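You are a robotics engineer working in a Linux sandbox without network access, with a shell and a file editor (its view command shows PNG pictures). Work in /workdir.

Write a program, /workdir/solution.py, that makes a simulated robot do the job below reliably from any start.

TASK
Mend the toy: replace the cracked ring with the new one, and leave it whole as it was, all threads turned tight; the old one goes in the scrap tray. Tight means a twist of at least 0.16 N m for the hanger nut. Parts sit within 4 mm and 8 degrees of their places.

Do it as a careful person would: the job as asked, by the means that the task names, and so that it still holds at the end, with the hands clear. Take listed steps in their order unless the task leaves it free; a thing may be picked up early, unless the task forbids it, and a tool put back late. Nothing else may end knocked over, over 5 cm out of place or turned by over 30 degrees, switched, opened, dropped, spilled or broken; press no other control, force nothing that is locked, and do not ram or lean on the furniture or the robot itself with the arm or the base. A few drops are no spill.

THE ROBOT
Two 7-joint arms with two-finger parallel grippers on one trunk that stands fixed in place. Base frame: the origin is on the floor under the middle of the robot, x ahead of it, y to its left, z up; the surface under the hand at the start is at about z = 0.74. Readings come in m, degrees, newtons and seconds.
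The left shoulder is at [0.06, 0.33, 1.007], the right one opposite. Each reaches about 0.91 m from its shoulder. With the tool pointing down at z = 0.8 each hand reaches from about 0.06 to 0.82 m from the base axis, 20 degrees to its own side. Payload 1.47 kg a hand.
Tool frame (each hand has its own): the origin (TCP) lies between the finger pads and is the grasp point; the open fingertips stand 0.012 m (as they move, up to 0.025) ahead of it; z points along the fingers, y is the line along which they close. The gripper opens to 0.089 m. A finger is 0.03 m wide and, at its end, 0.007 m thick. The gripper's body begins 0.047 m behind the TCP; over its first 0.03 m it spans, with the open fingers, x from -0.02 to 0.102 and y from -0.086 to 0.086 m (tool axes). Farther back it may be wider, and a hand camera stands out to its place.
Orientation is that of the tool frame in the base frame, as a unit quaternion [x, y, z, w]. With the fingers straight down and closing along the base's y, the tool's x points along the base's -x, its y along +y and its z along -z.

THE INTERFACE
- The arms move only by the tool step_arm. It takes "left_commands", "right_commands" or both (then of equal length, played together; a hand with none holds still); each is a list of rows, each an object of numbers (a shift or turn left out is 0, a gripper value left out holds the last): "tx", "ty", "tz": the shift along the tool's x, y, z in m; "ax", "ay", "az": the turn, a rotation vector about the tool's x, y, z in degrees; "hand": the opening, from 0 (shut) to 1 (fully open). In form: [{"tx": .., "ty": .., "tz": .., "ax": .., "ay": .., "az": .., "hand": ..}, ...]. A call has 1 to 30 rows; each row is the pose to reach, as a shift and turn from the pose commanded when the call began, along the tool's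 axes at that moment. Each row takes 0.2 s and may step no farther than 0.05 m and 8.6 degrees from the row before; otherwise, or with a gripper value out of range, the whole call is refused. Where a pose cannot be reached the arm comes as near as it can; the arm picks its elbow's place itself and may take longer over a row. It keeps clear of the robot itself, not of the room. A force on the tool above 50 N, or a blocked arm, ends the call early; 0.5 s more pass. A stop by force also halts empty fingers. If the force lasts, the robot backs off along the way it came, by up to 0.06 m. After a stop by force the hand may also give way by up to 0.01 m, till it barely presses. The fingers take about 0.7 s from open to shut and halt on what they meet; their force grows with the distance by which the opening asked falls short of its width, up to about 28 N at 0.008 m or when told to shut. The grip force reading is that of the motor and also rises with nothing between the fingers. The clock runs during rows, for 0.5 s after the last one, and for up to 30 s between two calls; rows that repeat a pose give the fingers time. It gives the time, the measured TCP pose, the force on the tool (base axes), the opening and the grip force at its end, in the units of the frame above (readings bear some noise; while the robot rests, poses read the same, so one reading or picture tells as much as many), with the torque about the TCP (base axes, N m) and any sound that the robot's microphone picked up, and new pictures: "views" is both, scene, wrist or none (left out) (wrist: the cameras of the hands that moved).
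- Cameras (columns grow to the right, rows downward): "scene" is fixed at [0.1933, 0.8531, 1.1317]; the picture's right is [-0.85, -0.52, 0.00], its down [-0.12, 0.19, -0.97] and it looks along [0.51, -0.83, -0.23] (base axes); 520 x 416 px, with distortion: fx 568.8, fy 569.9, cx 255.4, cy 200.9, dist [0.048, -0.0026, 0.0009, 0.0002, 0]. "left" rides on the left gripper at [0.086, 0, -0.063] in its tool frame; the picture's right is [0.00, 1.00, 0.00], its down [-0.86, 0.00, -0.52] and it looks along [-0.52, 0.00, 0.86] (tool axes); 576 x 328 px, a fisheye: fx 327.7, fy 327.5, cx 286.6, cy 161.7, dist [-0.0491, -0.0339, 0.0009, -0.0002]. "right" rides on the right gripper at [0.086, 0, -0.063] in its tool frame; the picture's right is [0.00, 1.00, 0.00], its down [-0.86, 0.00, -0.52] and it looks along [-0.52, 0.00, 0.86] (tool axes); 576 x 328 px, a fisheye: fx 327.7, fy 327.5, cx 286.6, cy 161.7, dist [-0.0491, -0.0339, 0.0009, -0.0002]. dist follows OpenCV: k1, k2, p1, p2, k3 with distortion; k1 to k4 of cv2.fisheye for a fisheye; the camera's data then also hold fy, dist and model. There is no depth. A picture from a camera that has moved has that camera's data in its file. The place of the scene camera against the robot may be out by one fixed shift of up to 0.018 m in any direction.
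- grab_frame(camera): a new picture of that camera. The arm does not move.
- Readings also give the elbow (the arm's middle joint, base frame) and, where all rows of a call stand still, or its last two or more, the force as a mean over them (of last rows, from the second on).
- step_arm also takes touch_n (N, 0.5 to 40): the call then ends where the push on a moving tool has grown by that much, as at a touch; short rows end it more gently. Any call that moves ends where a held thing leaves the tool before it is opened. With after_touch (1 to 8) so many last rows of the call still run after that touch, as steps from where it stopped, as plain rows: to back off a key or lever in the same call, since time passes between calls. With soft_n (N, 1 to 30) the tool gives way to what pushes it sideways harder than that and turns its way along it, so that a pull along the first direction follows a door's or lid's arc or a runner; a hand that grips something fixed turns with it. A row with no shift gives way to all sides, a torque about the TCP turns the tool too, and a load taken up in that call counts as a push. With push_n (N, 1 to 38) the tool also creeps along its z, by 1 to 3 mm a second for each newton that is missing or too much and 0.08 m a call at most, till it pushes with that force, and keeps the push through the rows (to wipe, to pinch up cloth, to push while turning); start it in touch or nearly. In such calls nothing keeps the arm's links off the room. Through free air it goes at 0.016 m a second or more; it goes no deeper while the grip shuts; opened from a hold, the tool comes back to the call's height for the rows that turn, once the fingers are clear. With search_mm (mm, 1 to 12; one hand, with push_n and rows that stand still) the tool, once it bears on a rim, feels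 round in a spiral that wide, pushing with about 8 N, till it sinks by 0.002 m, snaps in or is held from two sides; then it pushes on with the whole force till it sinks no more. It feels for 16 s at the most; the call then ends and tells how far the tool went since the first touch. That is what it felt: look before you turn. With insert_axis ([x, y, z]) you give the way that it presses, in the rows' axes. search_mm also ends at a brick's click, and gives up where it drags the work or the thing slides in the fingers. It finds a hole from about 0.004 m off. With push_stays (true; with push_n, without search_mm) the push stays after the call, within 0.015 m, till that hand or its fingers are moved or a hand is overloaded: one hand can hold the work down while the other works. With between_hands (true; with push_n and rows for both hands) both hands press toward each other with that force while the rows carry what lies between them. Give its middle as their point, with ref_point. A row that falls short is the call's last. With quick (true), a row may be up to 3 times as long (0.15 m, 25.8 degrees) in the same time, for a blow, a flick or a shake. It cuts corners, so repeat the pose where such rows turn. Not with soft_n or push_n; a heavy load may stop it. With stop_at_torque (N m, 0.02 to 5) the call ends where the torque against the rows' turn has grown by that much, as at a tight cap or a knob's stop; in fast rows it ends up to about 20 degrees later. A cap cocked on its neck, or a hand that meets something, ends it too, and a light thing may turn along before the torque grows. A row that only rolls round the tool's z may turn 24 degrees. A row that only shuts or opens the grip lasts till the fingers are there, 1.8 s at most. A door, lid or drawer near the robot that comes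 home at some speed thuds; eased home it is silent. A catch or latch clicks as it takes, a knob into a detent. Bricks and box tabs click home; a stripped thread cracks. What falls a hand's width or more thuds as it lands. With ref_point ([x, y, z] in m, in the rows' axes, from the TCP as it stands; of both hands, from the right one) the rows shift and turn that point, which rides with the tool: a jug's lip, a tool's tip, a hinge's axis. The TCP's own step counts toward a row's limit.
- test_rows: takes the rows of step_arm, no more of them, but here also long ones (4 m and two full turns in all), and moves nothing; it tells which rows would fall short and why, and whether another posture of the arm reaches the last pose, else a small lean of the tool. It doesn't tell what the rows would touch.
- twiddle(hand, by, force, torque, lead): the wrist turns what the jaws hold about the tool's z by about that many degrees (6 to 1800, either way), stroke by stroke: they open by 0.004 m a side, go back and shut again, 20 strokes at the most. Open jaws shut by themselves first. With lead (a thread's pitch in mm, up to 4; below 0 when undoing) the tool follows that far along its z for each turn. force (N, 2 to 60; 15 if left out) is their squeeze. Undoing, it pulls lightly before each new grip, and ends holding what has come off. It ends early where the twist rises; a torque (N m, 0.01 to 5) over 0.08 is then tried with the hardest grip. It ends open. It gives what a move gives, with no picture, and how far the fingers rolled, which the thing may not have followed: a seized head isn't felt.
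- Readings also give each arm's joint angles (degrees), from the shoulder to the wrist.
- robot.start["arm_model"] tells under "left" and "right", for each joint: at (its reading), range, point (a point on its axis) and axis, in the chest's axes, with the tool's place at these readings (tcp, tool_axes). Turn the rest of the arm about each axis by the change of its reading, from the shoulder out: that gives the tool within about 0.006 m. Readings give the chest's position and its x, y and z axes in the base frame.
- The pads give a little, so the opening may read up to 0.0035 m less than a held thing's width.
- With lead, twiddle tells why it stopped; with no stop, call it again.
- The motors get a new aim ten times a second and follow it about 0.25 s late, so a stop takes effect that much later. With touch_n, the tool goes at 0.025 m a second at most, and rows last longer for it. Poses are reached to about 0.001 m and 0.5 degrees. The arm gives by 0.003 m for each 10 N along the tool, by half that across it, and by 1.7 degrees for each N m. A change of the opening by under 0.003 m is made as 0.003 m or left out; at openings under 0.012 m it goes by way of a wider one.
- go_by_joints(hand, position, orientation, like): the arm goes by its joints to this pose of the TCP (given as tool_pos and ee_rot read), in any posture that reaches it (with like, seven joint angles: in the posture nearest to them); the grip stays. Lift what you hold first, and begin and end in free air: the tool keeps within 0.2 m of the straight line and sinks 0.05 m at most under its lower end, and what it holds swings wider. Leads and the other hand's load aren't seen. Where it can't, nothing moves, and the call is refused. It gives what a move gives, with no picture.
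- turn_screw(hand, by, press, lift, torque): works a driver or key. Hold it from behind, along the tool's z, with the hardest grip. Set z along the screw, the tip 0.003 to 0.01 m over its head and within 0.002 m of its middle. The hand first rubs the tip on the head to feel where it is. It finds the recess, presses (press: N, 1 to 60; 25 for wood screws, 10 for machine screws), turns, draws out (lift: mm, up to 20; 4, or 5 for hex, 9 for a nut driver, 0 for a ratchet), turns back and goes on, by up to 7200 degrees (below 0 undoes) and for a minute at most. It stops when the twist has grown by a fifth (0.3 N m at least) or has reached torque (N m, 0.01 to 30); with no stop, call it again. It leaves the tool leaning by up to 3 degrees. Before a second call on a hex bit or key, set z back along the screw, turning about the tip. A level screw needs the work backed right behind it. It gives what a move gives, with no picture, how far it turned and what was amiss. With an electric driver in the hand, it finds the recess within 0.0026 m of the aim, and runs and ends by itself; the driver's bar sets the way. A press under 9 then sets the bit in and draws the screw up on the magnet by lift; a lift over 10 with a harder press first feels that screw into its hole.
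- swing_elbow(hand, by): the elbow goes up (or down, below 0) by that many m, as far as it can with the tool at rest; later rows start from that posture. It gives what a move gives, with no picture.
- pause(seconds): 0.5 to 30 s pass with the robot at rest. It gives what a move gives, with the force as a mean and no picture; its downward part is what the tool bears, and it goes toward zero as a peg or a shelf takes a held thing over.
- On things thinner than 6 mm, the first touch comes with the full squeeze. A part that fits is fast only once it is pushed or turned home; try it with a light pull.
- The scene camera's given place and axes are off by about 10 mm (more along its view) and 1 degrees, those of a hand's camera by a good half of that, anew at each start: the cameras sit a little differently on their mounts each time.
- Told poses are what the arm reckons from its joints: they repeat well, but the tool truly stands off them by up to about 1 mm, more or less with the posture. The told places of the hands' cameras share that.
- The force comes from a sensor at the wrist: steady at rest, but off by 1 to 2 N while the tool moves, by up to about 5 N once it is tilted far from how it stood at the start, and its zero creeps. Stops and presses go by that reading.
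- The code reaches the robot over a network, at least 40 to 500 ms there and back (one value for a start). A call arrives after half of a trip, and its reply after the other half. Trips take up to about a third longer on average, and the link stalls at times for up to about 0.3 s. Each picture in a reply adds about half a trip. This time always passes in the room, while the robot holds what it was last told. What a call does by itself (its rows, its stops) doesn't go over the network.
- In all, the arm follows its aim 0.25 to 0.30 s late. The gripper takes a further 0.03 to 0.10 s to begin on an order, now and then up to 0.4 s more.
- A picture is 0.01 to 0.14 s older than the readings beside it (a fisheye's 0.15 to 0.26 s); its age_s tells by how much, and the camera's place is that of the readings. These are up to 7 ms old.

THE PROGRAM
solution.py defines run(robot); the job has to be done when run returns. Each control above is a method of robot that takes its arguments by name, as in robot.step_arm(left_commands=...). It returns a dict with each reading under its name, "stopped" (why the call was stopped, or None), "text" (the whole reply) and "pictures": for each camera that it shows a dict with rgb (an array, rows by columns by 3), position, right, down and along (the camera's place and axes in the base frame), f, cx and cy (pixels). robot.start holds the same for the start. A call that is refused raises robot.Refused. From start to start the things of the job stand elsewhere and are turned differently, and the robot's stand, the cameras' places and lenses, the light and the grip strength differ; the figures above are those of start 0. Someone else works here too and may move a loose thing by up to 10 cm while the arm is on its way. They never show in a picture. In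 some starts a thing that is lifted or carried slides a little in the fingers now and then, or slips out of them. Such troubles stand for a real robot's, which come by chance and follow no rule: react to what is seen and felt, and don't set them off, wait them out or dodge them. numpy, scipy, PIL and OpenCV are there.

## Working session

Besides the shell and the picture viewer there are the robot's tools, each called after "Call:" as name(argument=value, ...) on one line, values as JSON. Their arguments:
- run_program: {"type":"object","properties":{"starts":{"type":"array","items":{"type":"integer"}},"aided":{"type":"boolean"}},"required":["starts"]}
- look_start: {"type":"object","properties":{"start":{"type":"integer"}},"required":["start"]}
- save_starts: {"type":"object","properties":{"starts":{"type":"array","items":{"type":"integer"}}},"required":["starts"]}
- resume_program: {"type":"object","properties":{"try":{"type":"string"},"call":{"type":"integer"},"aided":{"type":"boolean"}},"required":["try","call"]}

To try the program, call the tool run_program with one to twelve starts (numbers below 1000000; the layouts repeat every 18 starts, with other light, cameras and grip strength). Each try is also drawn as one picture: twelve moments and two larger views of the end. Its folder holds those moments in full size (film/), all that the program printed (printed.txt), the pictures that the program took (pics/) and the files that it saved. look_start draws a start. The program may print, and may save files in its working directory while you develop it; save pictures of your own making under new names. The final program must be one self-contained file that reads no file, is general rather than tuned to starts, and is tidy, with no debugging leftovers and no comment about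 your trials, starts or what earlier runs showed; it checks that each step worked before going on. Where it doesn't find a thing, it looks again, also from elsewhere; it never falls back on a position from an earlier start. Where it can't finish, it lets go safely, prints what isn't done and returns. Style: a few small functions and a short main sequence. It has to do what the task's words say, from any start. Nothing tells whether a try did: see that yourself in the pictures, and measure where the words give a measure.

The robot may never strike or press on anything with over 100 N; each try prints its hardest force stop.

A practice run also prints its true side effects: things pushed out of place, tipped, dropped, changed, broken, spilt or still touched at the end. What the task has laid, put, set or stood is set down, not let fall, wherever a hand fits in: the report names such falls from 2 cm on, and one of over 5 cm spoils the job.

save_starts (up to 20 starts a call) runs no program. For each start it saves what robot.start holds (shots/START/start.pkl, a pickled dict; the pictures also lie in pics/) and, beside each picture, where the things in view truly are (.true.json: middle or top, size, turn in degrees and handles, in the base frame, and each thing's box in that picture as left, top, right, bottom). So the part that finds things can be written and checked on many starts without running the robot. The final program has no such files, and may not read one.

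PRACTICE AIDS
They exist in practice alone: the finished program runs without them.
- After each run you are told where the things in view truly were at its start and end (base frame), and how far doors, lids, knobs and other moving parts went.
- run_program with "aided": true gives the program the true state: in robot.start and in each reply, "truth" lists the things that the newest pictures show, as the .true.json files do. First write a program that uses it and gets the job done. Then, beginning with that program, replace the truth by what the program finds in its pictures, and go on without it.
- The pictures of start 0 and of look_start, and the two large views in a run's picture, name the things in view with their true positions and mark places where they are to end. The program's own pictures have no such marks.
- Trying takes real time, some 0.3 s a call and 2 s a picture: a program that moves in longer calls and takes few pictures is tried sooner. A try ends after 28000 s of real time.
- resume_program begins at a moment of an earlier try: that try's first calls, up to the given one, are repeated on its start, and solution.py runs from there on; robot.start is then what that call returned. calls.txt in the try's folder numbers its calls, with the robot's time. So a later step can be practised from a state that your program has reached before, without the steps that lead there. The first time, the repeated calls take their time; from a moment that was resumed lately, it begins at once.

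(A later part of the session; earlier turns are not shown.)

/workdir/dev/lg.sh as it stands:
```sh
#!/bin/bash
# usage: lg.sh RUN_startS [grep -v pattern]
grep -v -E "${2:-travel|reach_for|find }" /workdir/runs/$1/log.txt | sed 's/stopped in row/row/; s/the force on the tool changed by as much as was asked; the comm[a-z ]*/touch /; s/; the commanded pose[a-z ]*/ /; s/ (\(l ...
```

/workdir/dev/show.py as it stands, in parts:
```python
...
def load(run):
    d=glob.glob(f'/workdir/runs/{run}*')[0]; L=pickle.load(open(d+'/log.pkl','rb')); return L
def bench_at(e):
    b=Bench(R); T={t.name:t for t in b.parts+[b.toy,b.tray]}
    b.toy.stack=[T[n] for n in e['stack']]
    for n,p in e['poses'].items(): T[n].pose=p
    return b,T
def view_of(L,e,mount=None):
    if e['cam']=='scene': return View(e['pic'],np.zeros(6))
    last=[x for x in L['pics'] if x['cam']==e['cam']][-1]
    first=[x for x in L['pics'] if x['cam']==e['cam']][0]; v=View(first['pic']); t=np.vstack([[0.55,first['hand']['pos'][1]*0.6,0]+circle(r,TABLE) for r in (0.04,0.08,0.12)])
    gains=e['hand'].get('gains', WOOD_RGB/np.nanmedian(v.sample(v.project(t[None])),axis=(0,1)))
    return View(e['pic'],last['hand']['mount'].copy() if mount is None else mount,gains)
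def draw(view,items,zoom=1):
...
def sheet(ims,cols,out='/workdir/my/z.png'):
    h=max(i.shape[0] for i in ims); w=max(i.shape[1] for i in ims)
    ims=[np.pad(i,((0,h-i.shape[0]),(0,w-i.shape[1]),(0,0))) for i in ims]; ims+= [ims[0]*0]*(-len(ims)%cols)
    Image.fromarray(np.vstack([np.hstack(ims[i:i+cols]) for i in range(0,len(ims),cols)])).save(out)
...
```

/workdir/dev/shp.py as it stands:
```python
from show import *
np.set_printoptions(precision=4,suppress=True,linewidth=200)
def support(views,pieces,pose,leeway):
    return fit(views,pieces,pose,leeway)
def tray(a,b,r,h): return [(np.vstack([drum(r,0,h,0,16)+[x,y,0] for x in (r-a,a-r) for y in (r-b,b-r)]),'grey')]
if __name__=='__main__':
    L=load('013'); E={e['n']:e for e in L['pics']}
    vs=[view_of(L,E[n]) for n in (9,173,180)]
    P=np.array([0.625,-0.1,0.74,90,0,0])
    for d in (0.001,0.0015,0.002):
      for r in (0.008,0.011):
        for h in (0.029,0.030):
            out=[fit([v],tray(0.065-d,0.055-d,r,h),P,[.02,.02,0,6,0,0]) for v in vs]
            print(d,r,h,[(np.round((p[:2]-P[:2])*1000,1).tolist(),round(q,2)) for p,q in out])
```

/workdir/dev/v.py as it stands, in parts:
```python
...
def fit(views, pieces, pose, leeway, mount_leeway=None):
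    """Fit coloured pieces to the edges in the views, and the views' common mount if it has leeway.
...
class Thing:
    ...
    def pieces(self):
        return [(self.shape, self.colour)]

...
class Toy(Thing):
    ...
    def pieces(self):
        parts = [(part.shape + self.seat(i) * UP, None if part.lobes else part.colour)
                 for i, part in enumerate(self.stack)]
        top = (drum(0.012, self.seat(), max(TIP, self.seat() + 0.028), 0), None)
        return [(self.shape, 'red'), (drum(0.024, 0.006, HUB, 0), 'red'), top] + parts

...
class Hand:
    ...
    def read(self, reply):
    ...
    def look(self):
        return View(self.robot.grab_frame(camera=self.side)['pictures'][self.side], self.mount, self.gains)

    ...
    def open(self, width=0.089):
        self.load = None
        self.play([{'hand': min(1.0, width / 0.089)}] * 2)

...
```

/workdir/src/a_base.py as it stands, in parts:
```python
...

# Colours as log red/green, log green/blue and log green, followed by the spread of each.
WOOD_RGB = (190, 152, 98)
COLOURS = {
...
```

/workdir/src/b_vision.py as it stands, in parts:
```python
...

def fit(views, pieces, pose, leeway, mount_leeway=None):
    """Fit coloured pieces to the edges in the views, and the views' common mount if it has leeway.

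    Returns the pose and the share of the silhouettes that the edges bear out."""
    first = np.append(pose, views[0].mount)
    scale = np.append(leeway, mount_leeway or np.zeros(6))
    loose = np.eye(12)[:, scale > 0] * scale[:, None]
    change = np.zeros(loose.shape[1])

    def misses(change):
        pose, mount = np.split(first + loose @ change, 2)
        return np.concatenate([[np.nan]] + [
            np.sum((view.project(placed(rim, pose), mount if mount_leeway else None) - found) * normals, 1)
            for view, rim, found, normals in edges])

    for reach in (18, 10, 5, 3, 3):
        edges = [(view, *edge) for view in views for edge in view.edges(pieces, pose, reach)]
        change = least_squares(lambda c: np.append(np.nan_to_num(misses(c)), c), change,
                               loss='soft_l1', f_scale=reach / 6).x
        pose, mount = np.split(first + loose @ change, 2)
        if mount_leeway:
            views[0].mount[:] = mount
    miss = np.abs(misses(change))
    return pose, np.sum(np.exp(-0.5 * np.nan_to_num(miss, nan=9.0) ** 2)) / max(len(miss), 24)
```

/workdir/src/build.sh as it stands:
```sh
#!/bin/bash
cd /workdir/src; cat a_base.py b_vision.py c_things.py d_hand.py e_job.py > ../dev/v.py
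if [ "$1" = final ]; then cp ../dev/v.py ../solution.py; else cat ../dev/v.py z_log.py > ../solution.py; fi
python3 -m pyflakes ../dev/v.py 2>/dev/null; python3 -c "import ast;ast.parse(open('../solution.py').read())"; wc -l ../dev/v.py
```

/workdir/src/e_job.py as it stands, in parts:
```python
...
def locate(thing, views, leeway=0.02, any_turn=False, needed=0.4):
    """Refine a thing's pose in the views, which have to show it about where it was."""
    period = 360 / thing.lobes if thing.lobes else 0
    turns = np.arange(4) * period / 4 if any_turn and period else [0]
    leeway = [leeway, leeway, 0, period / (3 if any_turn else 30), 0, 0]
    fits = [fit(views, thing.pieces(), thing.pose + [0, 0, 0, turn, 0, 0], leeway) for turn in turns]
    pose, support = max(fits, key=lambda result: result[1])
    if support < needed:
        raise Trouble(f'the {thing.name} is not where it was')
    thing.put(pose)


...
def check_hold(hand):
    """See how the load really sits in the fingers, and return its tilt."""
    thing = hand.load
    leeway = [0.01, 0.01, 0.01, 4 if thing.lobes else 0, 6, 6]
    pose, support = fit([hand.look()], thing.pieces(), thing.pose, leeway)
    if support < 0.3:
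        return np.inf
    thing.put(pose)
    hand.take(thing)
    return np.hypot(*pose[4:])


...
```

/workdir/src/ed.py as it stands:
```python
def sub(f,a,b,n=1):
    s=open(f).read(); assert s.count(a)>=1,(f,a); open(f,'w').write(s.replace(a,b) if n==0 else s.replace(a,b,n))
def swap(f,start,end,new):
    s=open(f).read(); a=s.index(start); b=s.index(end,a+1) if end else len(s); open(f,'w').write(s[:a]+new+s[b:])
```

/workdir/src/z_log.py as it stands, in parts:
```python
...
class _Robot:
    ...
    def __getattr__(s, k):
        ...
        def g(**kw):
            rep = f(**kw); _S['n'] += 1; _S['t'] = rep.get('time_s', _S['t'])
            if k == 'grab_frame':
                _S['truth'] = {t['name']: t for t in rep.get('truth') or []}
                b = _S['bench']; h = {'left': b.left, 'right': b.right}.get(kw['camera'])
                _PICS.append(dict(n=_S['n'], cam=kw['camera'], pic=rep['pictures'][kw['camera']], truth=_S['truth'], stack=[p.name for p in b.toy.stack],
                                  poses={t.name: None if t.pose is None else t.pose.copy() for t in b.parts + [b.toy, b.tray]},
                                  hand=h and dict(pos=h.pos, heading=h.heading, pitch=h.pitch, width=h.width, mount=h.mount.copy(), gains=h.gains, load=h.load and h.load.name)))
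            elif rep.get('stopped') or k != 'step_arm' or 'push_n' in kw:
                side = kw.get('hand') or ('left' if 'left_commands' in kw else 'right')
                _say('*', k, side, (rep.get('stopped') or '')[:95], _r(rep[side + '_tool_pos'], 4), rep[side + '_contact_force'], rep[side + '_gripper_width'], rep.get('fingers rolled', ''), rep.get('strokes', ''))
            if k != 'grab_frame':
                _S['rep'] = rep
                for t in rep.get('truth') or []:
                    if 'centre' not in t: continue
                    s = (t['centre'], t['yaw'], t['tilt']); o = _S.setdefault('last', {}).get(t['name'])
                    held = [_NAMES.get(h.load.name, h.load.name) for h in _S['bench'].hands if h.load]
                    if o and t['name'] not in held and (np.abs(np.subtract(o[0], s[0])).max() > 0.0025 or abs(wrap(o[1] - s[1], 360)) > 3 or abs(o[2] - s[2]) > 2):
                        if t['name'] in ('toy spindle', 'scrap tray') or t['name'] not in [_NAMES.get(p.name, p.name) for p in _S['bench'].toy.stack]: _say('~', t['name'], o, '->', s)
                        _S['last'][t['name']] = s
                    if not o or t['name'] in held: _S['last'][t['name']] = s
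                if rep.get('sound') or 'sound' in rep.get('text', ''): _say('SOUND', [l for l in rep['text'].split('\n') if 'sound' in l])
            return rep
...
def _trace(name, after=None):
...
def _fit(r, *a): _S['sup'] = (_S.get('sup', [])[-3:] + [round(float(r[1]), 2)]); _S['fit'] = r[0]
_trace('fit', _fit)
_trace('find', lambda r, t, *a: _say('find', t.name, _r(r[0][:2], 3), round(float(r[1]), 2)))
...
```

```bash
cd /workdir/dev; ./lg.sh 015_start0 "travel|reach_for|find |locate|feel_down|set_down|park|~ (pink|yellow|brown|ring|crack)" | tail -n +14 | cut -c1-170
```

```text
 63 189.9 * twiddle left [0.5876, 0.2284, 0.9357] [0.0, 0.1, -0.1] 0.0636 -710.0 5
 64 249.9 * twiddle left it has come off its thread and is still held [0.5883, 0.2275, 0.9456] [0.0, 0.3, -0.1] 0.0424 -730.0 5
 67 254.3 hold hanger nut [0.6, 0.4, -29.6] tilt [-0.3, 1.3] w 0.0424 0.65 err [1.0, 0.4, -1.2] yaw 0 ty -105.0 tilt 1
 72 272.7 * step_arm left row 10: touch [0.5106, 0.4002, 0.7681] [0.0, 0.2, 0.0] 0.0424 
 76 283.5 release_foot
 77 285.0 * step_arm right row 5: the held thing left the tool [0.5643, 0.2194, 0.7729] [1.1, 0.7, 1.6] 0.0644 
 82 297.5 * go_by_joints right [0.4399, -0.2693, 1.0799] [0.2, 0.3, 0.0] 0.0888 
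 83 298.9 pick left 46 brown lick
 104 347.2 * step_arm left row 8: touch [0.6487, 0.4426, 0.7758] [0.0, 0.3, -0.7] 0.0556 
 109 360.2 * go_by_joints left [0.4397, 0.3898, 1.0799] [0.0, 0.4, 0.5] 0.0672 
 110 361.6 pick left 46 yellow roller
 131 410.6 * step_arm left row 9: touch [0.5281, 0.5208, 0.7699] [-0.2, 0.6, -0.6] 0.0547 
 136 423.5 pick left 46 pink lick
 156 471.2 * step_arm left row 9: touch [0.4081, 0.3024, 0.7737] [-0.5, 0.9, 0.0] 0.056 
 158 476.9 scrap
 160 482.6 pick right 46 cracked ring
 186 540.1 hold cracked ring [2.6, -0.7, -29.3] tilt [0.0, 0.5] w 0.0517 0.63 err [0.4, -0.5, 1.1] yaw -15 ty -108.0 tilt 0
 190 549.5 * step_arm right row 8: touch [0.6241, -0.0984, 0.7744] [-0.8, 0.4, -0.8] 0.0517 
 192 555.2 put_on new ring
 194 561.0 pick left 46 new ring
 208 592.7 bring_over_tip left -64.97 46
 214 606.3 hold new ring [3.9, 0.8, -31.0] tilt [0.6, 0.3] w 0.0524 0.56 err [1.4, -0.6, -0.1] yaw -5 ty -60.0 tilt 0
 217 611.6 hold new ring [4.2, 0.2, -29.9] tilt [-2.0, -1.1] w 0.0524 0.63 err [0.8, -1.1, 0.6] yaw 0 ty -60.0 tilt 0
 221 619.5 * step_arm left row 8: touch [0.5859, 0.2314, 0.9322] [-0.4, 0.4, -0.7] 0.0524 
 229 637.4 * step_arm left row 5: touch [0.5867, 0.2311, 0.8009] [-0.4, 0.5, 0.0] 0.0524 
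 233 642.8 put_on pink lick
 234 644.6 pick left 46 pink lick
 247 674.4 bring_over_tip left -46.99 46
 252 679.6 hold pink lick [2.7, 0.1, -34.0] tilt [-0.7, -0.1] w 0.056 0.83 err [-0.3, 0.9, 0.1] yaw 106 ty -107.0 tilt 0
 255 684.7 hold pink lick [2.6, 0.5, -33.9] tilt [-0.0, -0.1] w 0.056 0.79 err [0.1, 0.4, -0.3] yaw 106 ty -107.0 tilt 0
 262 702.5 * step_arm left row 6: touch [0.5855, 0.231, 0.83] [0.3, 0.1, -0.6] 0.056 
 266 707.5 put_on yellow roller
 267 709.3 pick left 46 yellow roller
 283 743.8 bring_over_tip left -42.82 46
 288 749.7 hold yellow roller [3.2, 0.4, -28.8] tilt [-0.4, -1.0] w 0.0547 0.69 err [0.5, 0.6, 1.3] yaw -4 ty -104.0 tilt 1
 291 755.0 hold yellow roller [3.2, 0.4, -28.8] tilt [-0.6, -1.1] w 0.0547 0.69 err [-0.1, 0.6, 1.1] yaw -4 ty -104.0 tilt 1
 296 767.5 * step_arm left row 5: touch [0.5856, 0.2304, 0.8677] [0.1, 0.4, -0.3] 0.0547 
 300 772.5 put_on brown lick
 301 774.3 pick left 46 brown lick
 314 804.1 bring_over_tip left -46.85 46
 316 807.8 * step_arm left row 6: the held thing left the tool [0.559, 0.3376, 0.8456] [0.0, 0.5, -0.4] 0.0 
 316 807.8 survey
 320 816.9 * go_by_joints left [0.4401, 0.39, 1.0794] [0.2, 0.4, 0.7] 0.0888 
 325 819.7 stack ['green', 'pink', 'yellow']
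 325 819.7 mend
 325 819.7 make_room
 325 819.7 put_on brown lick
 326 823.2 pick left 90 brown lick
 340 852.9 * step_arm left row 9: touch [0.6299, 0.4605, 0.7742] [0.7, 0.7, 0.2] 0.0552 
 343 860.0 pick left 46 brown lick
 358 892.3 bring_over_tip left -48.83 46
 363 898.0 hold brown lick [4.9, 0.4, -34.7] tilt [0.5, 0.6] w 0.056 0.46 err [0.4, -0.7, -0.9] yaw 79 ty -79.0 tilt 0
 366 903.2 hold brown lick [4.8, 0.3, -34.3] tilt [0.1, 0.2] w 0.056 0.39 err [0.6, -0.8, -0.5] yaw 78 ty -79.0 tilt 0
 372 916.2 * step_arm left row 6: touch [0.5851, 0.2329, 0.8976] [-0.3, 0.4, -0.3] 0.056 
 376 921.0 tighten_nut
 376 921.0 hold_foot
 379 928.0 * go_by_joints left [0.4398, 0.3902, 1.0796] [0.3, 0.7, 0.0] 0.0888 
 392 959.8 * step_arm right row 5: touch [0.5657, 0.2253, 0.773] [0.6, 0.5, -0.5] 0.064 
 393 963.6 * step_arm right [0.5685, 0.2294, 0.773] [-1.5, -2.0, 20.5] 0.0624 
 393 963.6 ~ toy spindle ([0.588, 0.228, 0.829], -107.0, 0) -> ([0.59, 0.235, 0.829], -107.0, 0)
 393 963.6 start_nut
 393 963.6 pick left 90 hanger nut
 406 990.4 bring_over_tip left -40.76 90
 412 1000.8 hold hanger nut [1.0, 0.6, -29.1] tilt [0.1, 0.7] w 0.0433 0.64 err [1.0, 0.1, -1.5] yaw -0 ty -110.0 tilt 0
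 414 1003.1 hold hanger nut [-4.2, 1.9, -24.6] tilt [8.2, 2.8] w 0.0433 0.43 err [-2.4, 4.6, 3.7] yaw 3 ty -110.0 tilt 1
 414 1003.1 TROUBLE bring_over_tip the hanger nut has shifted in the fingers support [0.5, 0.42, 0.64, 0.43] [[7.0, 14.0, 3.0, 101.0, -1.0, 66.0, 150.0], [54.0, 56.0, -4.
 414 1003.1 survey
 416 1008.1 release_foot
 417 1009.9 * step_arm right row 5: the held thing left the tool [0.5661, 0.2253, 0.7734] [1.0, 0.5, 0.9] 0.0636 
 422 1022.3 * go_by_joints right [0.44, -0.2693, 1.0797] [0.4, -0.1, 0.1] 0.0883 
 427 1024.9 stack ['green', 'pink', 'yellow', 'brown']
 427 1024.9 mend
 430 1034.2 * step_arm left row 7: touch [0.534, 0.416, 0.7678] [0.0, 0.3, 0.0] 0.0433 
 432 1040.5 make_room
 432 1040.5 tighten_nut
 432 1040.5 hold_foot
 450 1081.4 * step_arm right row 5: touch [0.5673, 0.2317, 0.7732] [0.3, 0.1, 0.0] 0.0636 
 451 1085.7 * step_arm right [0.5718, 0.2347, 0.773] [-2.0, -2.6, 21.2] 0.0616 
 451 1085.7 ~ toy spindle ([0.59, 0.235, 0.829], -107.0, 0) -> ([0.593, 0.239, 0.829], -106.0, 0)
 451 1085.7 start_nut
 451 1085.7 pick left 90 hanger nut
 464 1112.5 bring_over_tip left -40.2 90
 469 1119.5 hold hanger nut [1.1, 1.2, -26.9] tilt [3.6, -1.2] w 0.0435 0.61 err [1.1, 0.7, 0.2] yaw 1 ty -104.0 tilt 3
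 471 1121.9 hold hanger nut [1.0, 1.0, -26.9] tilt [2.5, -0.2] w 0.0435 0.63 err [0.9, 1.0, -0.4] yaw -0 ty -104.0 tilt 2
 475 1128.4 * step_arm left row 6: touch [0.5914, 0.2402, 0.9444] [0.1, 0.3, -0.6] 0.0435 
 476 1146.4 * step_arm left [0.5924, 0.2408, 0.938] [-1.5, -0.8, 8.4] 0.0435 
 477 1188.3 * twiddle left [0.5922, 0.2402, 0.9365] [0.5, 0.1, -0.3] 0.0636 720.0 5
 478 1248.2 * twiddle left the twist at the wrist rose to the torque asked for [0.5926, 0.2396, 0.9358] [0.4, 0.4, -0.3] 0.0636 673.0 7
 484 1263.2 release_foot
 485 1264.9 * step_arm right row 5: the held thing left the tool [0.5687, 0.2307, 0.7735] [2.0, 0.5, 1.1] 0.0636 
 489 1275.9 put_toy_back
 489 1275.9 survey
 496 1281.1 stack ['green', 'pink', 'yellow', 'brown', 'red']
```

View /workdir/runs/015_start16/film.png

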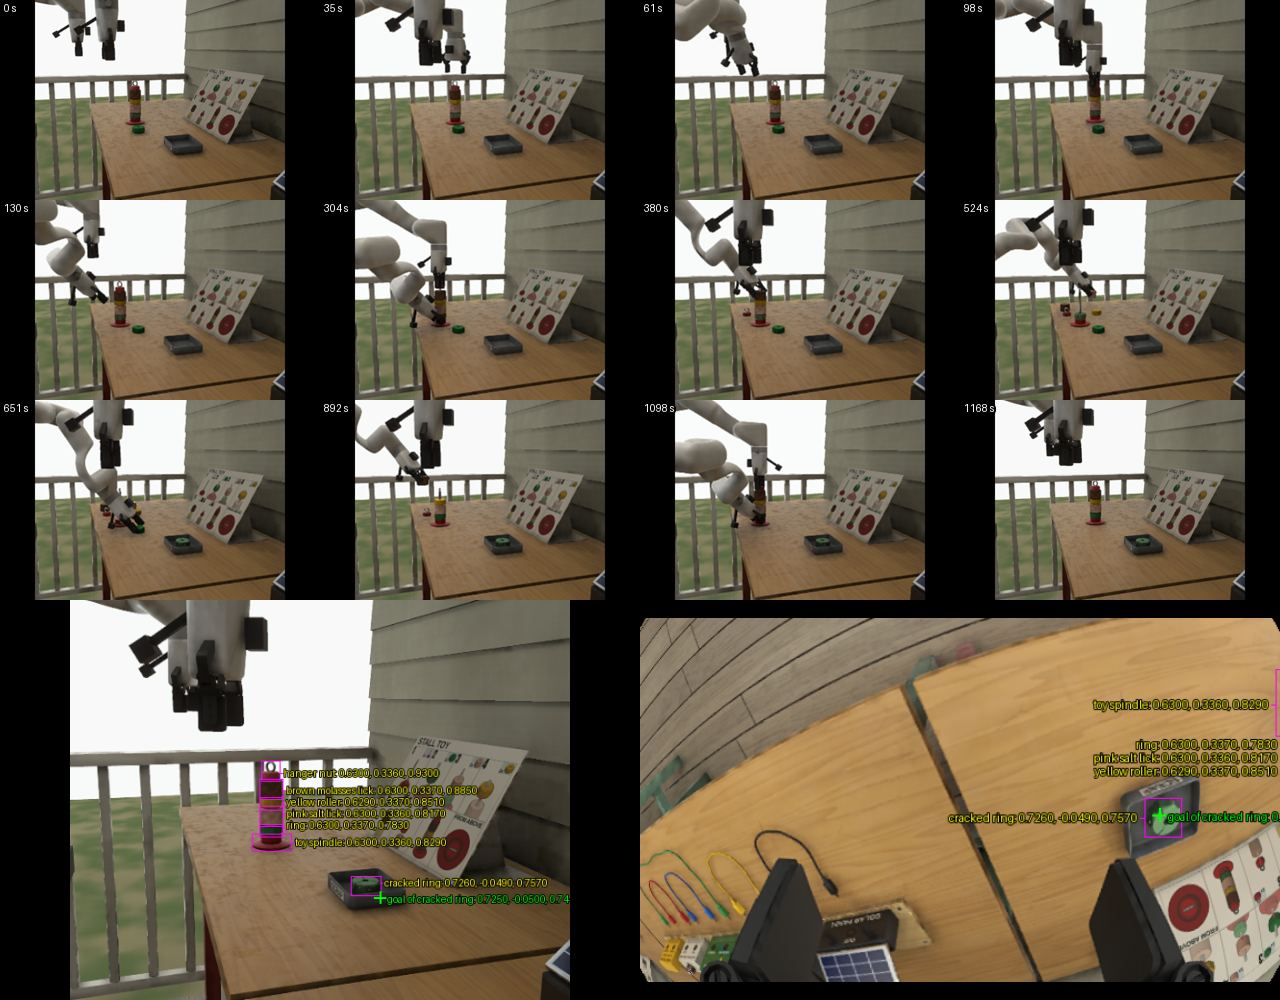

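```bash
cd /workdir/dev; cat > t13.py <<'E'
from shp import *
run=sys.argv[1]; L=load(run); E={e['n']:e for e in L['pics']}; ims=[]
for n in map(int,sys.argv[2:]):
    e=E[n]; b,T=bench_at(e); v=view_of(L,e); t=T[e['hand']['load']]
    p,q=fit([v],t.pieces(),t.pose,[.01,.01,.01,4 if t.lobes else 0,6,6]); print(n,np.round((p-t.pose)[:3]*1e3,1),p[3:],q)
    ims.append(draw(v,[(t.pieces(),t.pose)],2)[:,250:900])
sheet(ims,3)
E
python3 t13.py 015_start0 412 414 469 363 366 217
```

```text
412 [ 1.8 -0.6 -1.5] [-20.3869   0.0518   0.6965] 0.6448849874118869
414 [-3.1  4.4  4.6] [-16.5238   8.2465   2.7757] 0.42835282995695534
469 [ 2.2 -0.1 -0.1] [-43.0263   3.5611  -1.1852] 0.6055165401877319
363 [ 1.5 -1.6 -0.8] [-0.3347  0.5298  0.5901] 0.45753707039287594
366 [-0.1 -0.1  0.4] [-0.5145  0.1094  0.2004] 0.38691833797515746
217 [-0.4 -0.5  1.1] [30.4232 -2.0069 -1.1414] 0.6342536426386993
```

View /workdir/my/z.png

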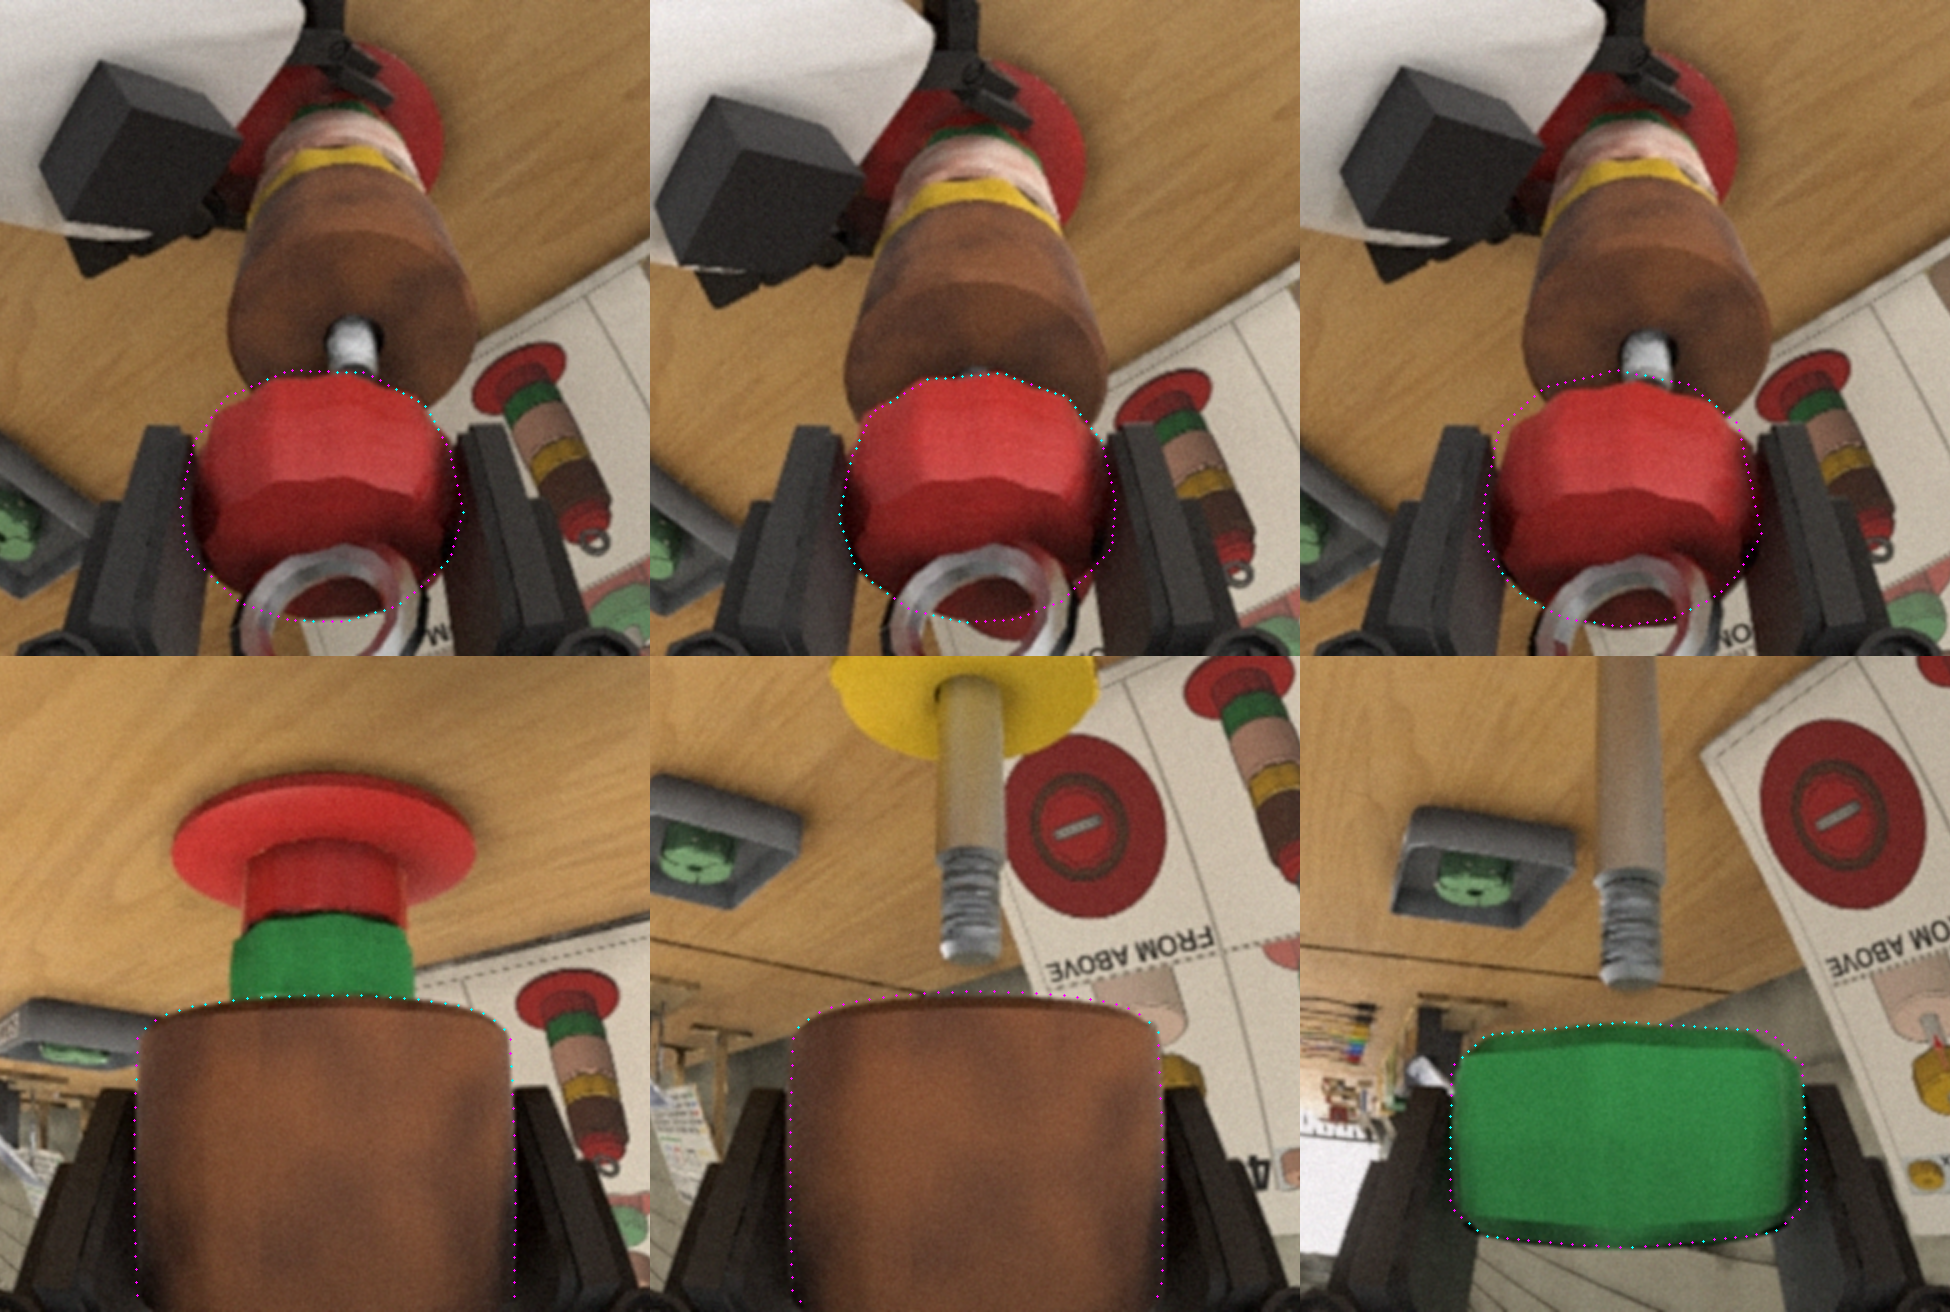

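```bash
cd /workdir/src; cat > p.py <<'E'
from ed import *
sub('b_vision.py',"def fit(views, pieces, pose, leeway, mount_leeway=None):","def fit(views, pieces, pose, leeway, mount_leeway=None, reaches=WIDE):")
sub('b_vision.py',"for reach in (18, 10, 5, 3, 3):","for reach in reaches:")
sub('a_base.py',"\n# Colours as","WIDE, NARROW = (18, 10, 5, 3, 3), (6, 3, 3)  # pixels searched for edges, round by round\n\n# Colours as")
s=open('b_vision.py').read().rstrip('\n')+'''


def best_fit(views, thing, leeway, turns=(0,)):
    """The best of the fits that begin at a thing's known pose with each of these turns."""
    return max((fit(views, thing.pieces(), thing.pose + [0, 0, 0, turn, 0, 0], leeway, reaches=reaches)
                for turn in turns for reaches in (NARROW, WIDE)), key=lambda result: result[1])


'''
open('b_vision.py','w').write(s)
sub('e_job.py',"""    fits = [fit(views, thing.pieces(), thing.pose + [0, 0, 0, turn, 0, 0], leeway) for turn in turns]
    pose, support = max(fits, key=lambda result: result[1])
""","""    pose, support = best_fit(views, thing, leeway, turns)
""")
sub('e_job.py',"""fit([hand.look()], thing.pieces(), thing.pose, leeway)
    if support < 0.3:
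        return np.inf
""","""best_fit([hand.look()], thing, leeway)
    if support < 0.3:
        return 0
""")
sub('z_log.py',"_trace('fit', _fit)","_trace('fit', _fit); _trace('best_fit', _fit)")
sub('z_log.py',"if rep.get('sound') or","if rep.get('sound') or 'thud' in rep.get('text', '') or")
sub('z_log.py',"if 'sound' in l]","if 'sound' in l or 'thud' in l]")
E
python3 p.py; ./build.sh; cd ../dev; sed -i 's/p,q=fit(\[v\],t.pieces(),t.pose,\(\[.*6,6\]\));/p,q=best_fit([v],t,\1);/' t13.py; python3 t13.py 015_start0 412 414 469 363 366 217;  ./lg.sh 015_start16 "travel|reach_for|find |locate|feel_down|park|~ (pink|yellow|brown|ring|crack)|go_by|pick |touch|put_on|bring" | cut -c1-170
```

```text
1010 ../dev/v.py
412 [ 1.8 -0.5 -1.5] [-20.1656  -0.0128   0.7733] 0.651508776014253
414 [-0.3 -0.3 -0.4] [-20.5673   0.1634   0.8847] 0.5401375598852093
469 [ 2.1 -0.   0. ] [-45.3982   2.714   -0.2929] 0.6146521735903636
363 [ 1.5 -1.7 -0.9] [-0.3347  0.7054  0.8096] 0.46349719201294787
366 [-0.1 -0.1  0.4] [-0.5145  0.1094  0.2004] 0.38691833797515746
217 [-0.4 -0.5  1.1] [30.4232 -2.0069 -1.1414] 0.6342536426386993
 2 3.2 survey
 31 54.4 stack ['pale', 'pink', 'yellow', 'brown', 'red']
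 31 54.4 calibrated left [-6.9, 3.9, -0.9] [0.56, 0.65, -0.06] [0.81, 0.83, 0.8, 0.82] err [0.1, -0.1, -0.0] yaw 43 ty -43.0 tilt 0
 42 76.3 calibrated right [0.3, 6.3, 3.2] [0.07, 0.26, 0.16] [0.8, 0.88, 0.86, 0.79] err [0.1, -0.1, -0.0] yaw 43 ty -43.0 tilt 0
 42 76.3 mend
 42 76.3 make_room
 54 97.7 set_down left [0.55, 0.32, 0.74] -36.15
 57 105.2 * step_arm left row 10: touch [0.5504, 0.3201, 0.9357] [0.1, -0.1, -5.3] 0.0437 
 59 110.0 undo_nut
 59 110.0 hold_foot
 77 149.6 * step_arm right row 4: touch [0.5311, 0.3117, 0.7727] [-0.3, 0.0, 0.6] 0.064 
 78 153.3 * step_arm right [0.5343, 0.3149, 0.7727] [-1.1, -2.7, 19.9] 0.0609 
 78 153.3 ~ toy spindle ([0.551, 0.32, 0.829], -45.0, 0) -> ([0.553, 0.327, 0.829], -44.0, 0)
 88 244.9 * twiddle left [0.5539, 0.3269, 0.9377] [0.2, -0.1, -0.4] 0.0636 -890.0 6
 89 304.0 * twiddle left it has come off its thread and is still held [0.5537, 0.3274, 0.9464] [0.0, -0.3, -0.8] 0.0437 -720.0 5
 92 308.3 hold hanger nut [0.7, -0.5, -30.6] tilt [1.1, 1.6] w 0.0437 0.67 err [0.2, -0.8, -1.9] yaw 1 ty 127.0 tilt 1
 92 308.3 set_down left [0.51, 0.52, 0.74] -12.09
 97 325.5 * step_arm left row 9: touch [0.5086, 0.5207, 0.7688] [0.2, -0.2, -0.5] 0.0437 
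 101 336.7 release_foot
 125 389.1 set_down left [0.51, 0.64, 0.74] -9.426
 129 400.4 * step_arm left row 9: touch [0.5072, 0.6405, 0.7733] [-0.8, -0.4, 0.5] 0.0552 
 150 446.9 ~ toy spindle ([0.553, 0.327, 0.829], -44.0, 0) -> ([0.552, 0.324, 0.829], -44.0, 0)
 152 454.2 set_down left [0.67, 0.5, 0.74] -38.41
 156 465.4 * step_arm left row 9: touch [0.6677, 0.5025, 0.7708] [-0.2, -0.1, 0.8] 0.0544 
 177 518.2 set_down left [0.67, 0.64, 0.74] -35.05
 181 529.8 * step_arm left row 9: touch [0.6684, 0.6425, 0.7741] [-0.6, -0.5, 0.2] 0.0552 
 183 535.6 scrap
 212 603.1 hold cracked ring [2.4, 0.3, -29.7] tilt [-0.1, 0.8] w 0.0521 0.67 err [0.1, 0.6, 0.9] yaw -6 ty -78.0 tilt 0
 212 603.1 set_down right [0.7258, -0.0495, 0.744] 0.7853
 216 612.6 * step_arm right row 9: touch [0.7233, -0.0496, 0.7744] [0.4, 0.8, 0.4] 0.0521 
 241 669.4 hold new ring [5.5, -1.5, -30.3] tilt [-1.9, -0.4] w 0.0512 0.75 err [0.2, -1.4, 0.5] yaw -1 ty -48.0 tilt 1
 244 674.3 hold new ring [5.2, -1.2, -30.1] tilt [-1.7, -0.9] w 0.0512 0.75 err [0.2, -1.8, 0.1] yaw -2 ty -48.0 tilt 0
 248 682.2 * step_arm left row 8: touch [0.5501, 0.3286, 0.9311] [0.0, 0.1, 0.0] 0.0512 
 253 689.0 * step_arm left row 3: touch [0.5512, 0.3289, 0.932] [-0.4, -0.2, 0.1] 0.0512 
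 256 693.1 ~ toy spindle ([0.552, 0.324, 0.829], -44.0, 0) -> ([0.551, 0.327, 0.829], -44.0, 0)
 261 706.7 * step_arm left row 6: touch [0.5508, 0.3311, 0.8005] [-0.2, -0.1, 0.8] 0.0517 
 288 757.9 hold pink lick [4.2, -1.5, -34.7] tilt [-0.8, -0.1] w 0.0552 0.78 err [0.6, -1.1, 0.2] yaw 45 ty -46.0 tilt 1
 291 762.9 hold pink lick [3.6, -1.1, -34.7] tilt [-0.4, -0.3] w 0.0552 0.79 err [-0.3, -0.6, 0.4] yaw 45 ty -46.0 tilt 0
 298 780.2 * step_arm left row 5: touch [0.5496, 0.3293, 0.8309] [0.0, -0.2, -1.7] 0.0552 
 322 823.9 hold yellow roller [2.6, -0.8, -31.5] tilt [0.7, 1.0] w 0.054 0.6 err [-0.5, 0.4, -0.6] yaw 11 ty -47.0 tilt 0
 325 829.1 hold yellow roller [2.6, -0.8, -31.1] tilt [0.9, 0.8] w 0.054 0.66 err [-0.5, -0.6, -0.4] yaw 11 ty -47.0 tilt 0
 330 842.0 * step_arm left row 6: touch [0.5502, 0.3299, 0.8681] [-0.2, -0.4, 0.8] 0.054 
 356 888.4 hold brown lick [3.7, -1.1, -34.8] tilt [0.1, 0.2] w 0.0548 0.64 err [0.2, -0.6, -0.9] yaw 45 ty -45.0 tilt 0
 359 893.5 hold brown lick [3.7, -0.9, -34.5] tilt [-0.1, -0.0] w 0.0548 0.59 err [0.3, -0.6, -0.2] yaw 45 ty -45.0 tilt 0
 365 906.5 * step_arm left row 6: touch [0.5497, 0.3302, 0.8982] [-0.6, -0.3, -0.1] 0.0548 
 369 911.4 tighten_nut
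 369 911.4 hold_foot
 385 950.4 * step_arm right row 4: touch [0.5321, 0.3169, 0.7727] [-0.1, 0.8, 0.3] 0.064 
 386 954.1 * step_arm right [0.5348, 0.3211, 0.7727] [-1.6, -2.6, 20.0] 0.0628 
 386 954.1 ~ toy spindle ([0.551, 0.327, 0.829], -44.0, 0) -> ([0.553, 0.333, 0.829], -44.0, 0)
 386 954.1 start_nut
 404 987.4 hold hanger nut [2.3, -0.3, -29.1] tilt [1.7, 1.0] w 0.0433 0.65 err [0.2, -0.1, -1.5] yaw 1 ty 132.0 tilt 1
 406 989.6 hold hanger nut [2.0, -0.7, -29.2] tilt [1.2, 0.8] w 0.0433 0.63 err [0.6, -0.2, -1.9] yaw 2 ty 132.0 tilt 1
 409 995.4 * step_arm left row 10: touch [0.5516, 0.3345, 0.9396] [2.9, 0.0, -1.1] 0.0433 
 410 1037.2 * twiddle left [0.5524, 0.3338, 0.9369] [0.3, -0.3, -0.6] 0.0636 720.0 5
 411 1098.1 * twiddle left the twist at the wrist rose to the torque asked for [0.5533, 0.3337, 0.9361] [0.3, -0.3, -0.6] 0.0636 673.0 7
 417 1113.1 release_foot
 418 1115.3 * step_arm right row 5: the held thing left the tool [0.5334, 0.3167, 0.7728] [0.4, 0.9, 0.4] 0.064 
 422 1126.4 put_toy_back
 434 1145.1 set_down left [0.6281, 0.3369, 0.74] -34.28
 437 1152.7 * step_arm left row 10: touch [0.6293, 0.337, 0.9364] [0.2, -0.2, -5.5] 0.0428 
 439 1158.2 survey
 447 1166.4 stack ['green', 'pink', 'yellow', 'brown', 'red']
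```

Call:
run_program(starts=[38,41,45,47,48,53], aided=true)

```text
start 38: the program ran to its end; ended at 1163 s after 450 calls; force stops 0; side effects: none; picture: runs/016_start38/film.png
truly, at the start (base frame, m): toy spindle middle [0.679, 0.233, 0.829], turned -37.0 degrees; ring middle [0.685, 0.115, 0.753], turned 99.0 degrees; pink salt lick middle [0.679, 0.233, 0.817], turned -37.0 degrees; yellow roller middle [0.679, 0.233, 0.851], turned -37.0 degrees; brown molasses lick middle [0.679, 0.233, 0.885], turned -37.0 degrees; hanger nut middle [0.679, 0.233, 0.93], turned -37.0 degrees; cracked ring middle [0.679, 0.233, 0.783], turned -37.0 degrees; toy scrap top [0.534, -0.096, 0.744], turned 173.0 degrees; scrap tray middle [0.534, -0.096, 0.755], turned 173.0 degrees
truly, at the end (base frame, m): toy spindle middle [0.68, 0.243, 0.829], turned -35.0 degrees; ring middle [0.679, 0.243, 0.783], turned 55.0 degrees; pink salt lick middle [0.68, 0.243, 0.817], turned -35.0 degrees; yellow roller middle [0.679, 0.243, 0.851], turned -36.0 degrees; brown molasses lick middle [0.68, 0.243, 0.885], turned -34.0 degrees; hanger nut middle [0.68, 0.243, 0.93], turned 140.0 degrees; cracked ring middle [0.534, -0.097, 0.757], turned -70.0 degrees; toy scrap top [0.534, -0.096, 0.744], turned 173.0 degrees; scrap tray middle [0.534, -0.096, 0.755], turned 173.0 degrees
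Looking again: the left hand met something.
The toy is mended.

start 41: the program ran to its end; ended at 1018 s after 422 calls; force stops 0; side effects: none; picture: runs/016_start41/film.png
truly, at the start (base frame, m): toy spindle middle [0.657, 0.129, 0.829], turned -100.0 degrees; ring middle [0.513, 0.063, 0.753], turned -66.0 degrees; pink salt lick middle [0.657, 0.129, 0.817], turned -100.0 degrees; yellow roller middle [0.657, 0.129, 0.851], turned -100.0 degrees; brown molasses lick middle [0.657, 0.129, 0.885], turned -100.0 degrees; hanger nut middle [0.657, 0.129, 0.93], turned -100.0 degrees; cracked ring middle [0.657, 0.129, 0.783], turned -100.0 degrees; toy scrap top [0.625, -0.15, 0.744], turned -90.0 degrees
truly, at the end (base frame, m): toy spindle middle [0.664, 0.137, 0.829], turned -98.0 degrees; ring middle [0.663, 0.137, 0.783], turned -52.0 degrees; pink salt lick middle [0.664, 0.137, 0.817], turned -98.0 degrees; yellow roller middle [0.664, 0.137, 0.851], turned -98.0 degrees; brown molasses lick middle [0.664, 0.137, 0.885], turned -98.0 degrees; hanger nut middle [0.664, 0.137, 0.93], turned -107.0 degrees; cracked ring middle [0.624, -0.15, 0.757], turned -98.0 degrees; toy scrap top [0.625, -0.15, 0.744], turned -90.0 degrees; scrap tray middle [0.625, -0.15, 0.755], turned -90.0 degrees
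Looking again: the left hand was stopped.
The toy is mended.

start 45: the program ran to its end; ended at 1079 s after 393 calls; force stops 0; side effects: none; picture: runs/016_start45/film.png
truly, at the start (base frame, m): toy spindle middle [0.623, 0.278, 0.829], turned -116.0 degrees; ring middle [0.572, 0.141, 0.753], turned -159.0 degrees; pink salt lick middle [0.623, 0.278, 0.817], turned -116.0 degrees; yellow roller middle [0.623, 0.278, 0.851], turned -116.0 degrees; brown molasses lick middle [0.623, 0.278, 0.885], turned -116.0 degrees; hanger nut middle [0.623, 0.278, 0.93], turned -116.0 degrees; cracked ring middle [0.623, 0.278, 0.783], turned -116.0 degrees; toy scrap top [0.545, -0.031, 0.744], turned 76.0 degrees; scrap tray middle [0.545, -0.031, 0.755], turned 76.0 degrees
truly, at the end (base frame, m): toy spindle middle [0.626, 0.284, 0.829], turned -115.0 degrees; ring middle [0.626, 0.284, 0.783], turned -156.0 degrees; pink salt lick middle [0.626, 0.283, 0.817], turned -115.0 degrees; yellow roller middle [0.627, 0.284, 0.851], turned -116.0 degrees; brown molasses lick middle [0.627, 0.283, 0.885], turned -115.0 degrees; hanger nut middle [0.626, 0.284, 0.93], turned 55.0 degrees; cracked ring middle [0.549, -0.034, 0.757], turned -159.0 degrees; toy scrap top [0.545, -0.031, 0.744], turned 76.0 degrees; scrap tray middle [0.545, -0.031, 0.755], turned 76.0 degrees
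The toy is mended.

start 47: the program ran to its end; ended at 1277 s after 558 calls; force stops 0; side effects: none; picture: runs/016_start47/film.png
truly, at the start (base frame, m): toy spindle middle [0.468, 0.118, 0.829], turned -98.0 degrees; ring middle [0.602, 0.146, 0.753], turned -3.0 degrees; pink salt lick middle [0.468, 0.118, 0.817], turned -98.0 degrees; yellow roller middle [0.468, 0.118, 0.851], turned -98.0 degrees; brown molasses lick middle [0.468, 0.118, 0.885], turned -98.0 degrees; hanger nut middle [0.468, 0.118, 0.93], turned -98.0 degrees; cracked ring middle [0.468, 0.118, 0.783], turned -98.0 degrees; toy scrap top [0.625, -0.15, 0.744], turned -90.0 degrees; scrap tray middle [0.625, -0.15, 0.755], turned -90.0 degrees
truly, at the end (base frame, m): toy spindle middle [0.473, 0.132, 0.829], turned -98.0 degrees; ring middle [0.473, 0.132, 0.783], turned 13.0 degrees; pink salt lick middle [0.474, 0.131, 0.817], turned -97.0 degrees; yellow roller middle [0.473, 0.132, 0.851], turned -99.0 degrees; brown molasses lick middle [0.474, 0.132, 0.885], turned -99.0 degrees; hanger nut middle [0.473, 0.132, 0.93], turned -11.0 degrees; cracked ring middle [0.625, -0.151, 0.757], turned -82.0 degrees; toy scrap top [0.625, -0.15, 0.744], turned -90.0 degrees; scrap tray middle [0.625, -0.15, 0.755], turned -90.0 degrees
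Looking again: the cracked ring slipped from the fingers.
Looking again: the pink lick is not where it was.
Looking again: the hanger nut has shifted in the fingers.
Looking again: the left hand was stopped.
Looking again: the left hand was stopped.
The toy is mended.

start 48: the program ran to its end; ended at 1049 s after 427 calls; force stops 0; side effects: none; picture: runs/016_start48/film.png
truly, at the start (base frame, m): toy spindle middle [0.672, 0.322, 0.829], turned -129.0 degrees; ring middle [0.635, 0.09, 0.753], turned -114.0 degrees; pink salt lick middle [0.672, 0.322, 0.817], turned -129.0 degrees; yellow roller middle [0.672, 0.322, 0.851], turned -129.0 degrees; brown molasses lick middle [0.672, 0.322, 0.885], turned -129.0 degrees; hanger nut middle [0.672, 0.322, 0.93], turned -129.0 degrees; cracked ring middle [0.672, 0.322, 0.783], turned -129.0 degrees; toy scrap top [0.725, -0.05, 0.744], turned -90.0 degrees
truly, at the end (base frame, m): toy spindle middle [0.672, 0.322, 0.829], turned -136.0 degrees; ring middle [0.672, 0.322, 0.783], turned -94.0 degrees; pink salt lick middle [0.671, 0.322, 0.817], turned -136.0 degrees; yellow roller middle [0.672, 0.322, 0.851], turned -133.0 degrees; brown molasses lick middle [0.672, 0.322, 0.885], turned -136.0 degrees; hanger nut middle [0.672, 0.322, 0.93], turned 18.0 degrees; cracked ring middle [0.727, -0.047, 0.757], turned -167.0 degrees; toy scrap top [0.725, -0.05, 0.744], turned -90.0 degrees
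The toy is mended.

start 53: the program ran to its end; ended at 1022 s after 400 calls; force stops 0; side effects: none; picture: runs/016_start53/film.png
truly, at the start (base frame, m): toy spindle middle [0.524, 0.246, 0.829], turned -91.0 degrees; ring middle [0.697, 0.201, 0.753], turned 129.0 degrees; pink salt lick middle [0.524, 0.246, 0.817], turned -91.0 degrees; yellow roller middle [0.524, 0.246, 0.851], turned -91.0 degrees; brown molasses lick middle [0.524, 0.246, 0.885], turned -91.0 degrees; hanger nut middle [0.524, 0.246, 0.93], turned -91.0 degrees; cracked ring middle [0.524, 0.246, 0.783], turned -91.0 degrees; toy scrap top [0.582, -0.023, 0.744], turned -90.0 degrees; scrap tray middle [0.582, -0.023, 0.755], turned -90.0 degrees
truly, at the end (base frame, m): toy spindle middle [0.525, 0.258, 0.829], turned -90.0 degrees; ring middle [0.525, 0.257, 0.783], turned 144.0 degrees; pink salt lick middle [0.525, 0.257, 0.817], turned -83.0 degrees; yellow roller middle [0.525, 0.258, 0.851], turned -81.0 degrees; brown molasses lick middle [0.524, 0.258, 0.885], turned -83.0 degrees; hanger nut middle [0.525, 0.258, 0.93], turned 81.0 degrees; cracked ring middle [0.581, -0.022, 0.757], turned -107.0 degrees; toy scrap top [0.582, -0.023, 0.744], turned -90.0 degrees; scrap tray middle [0.582, -0.023, 0.755], turned -90.0 degrees
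The toy is mended.
```

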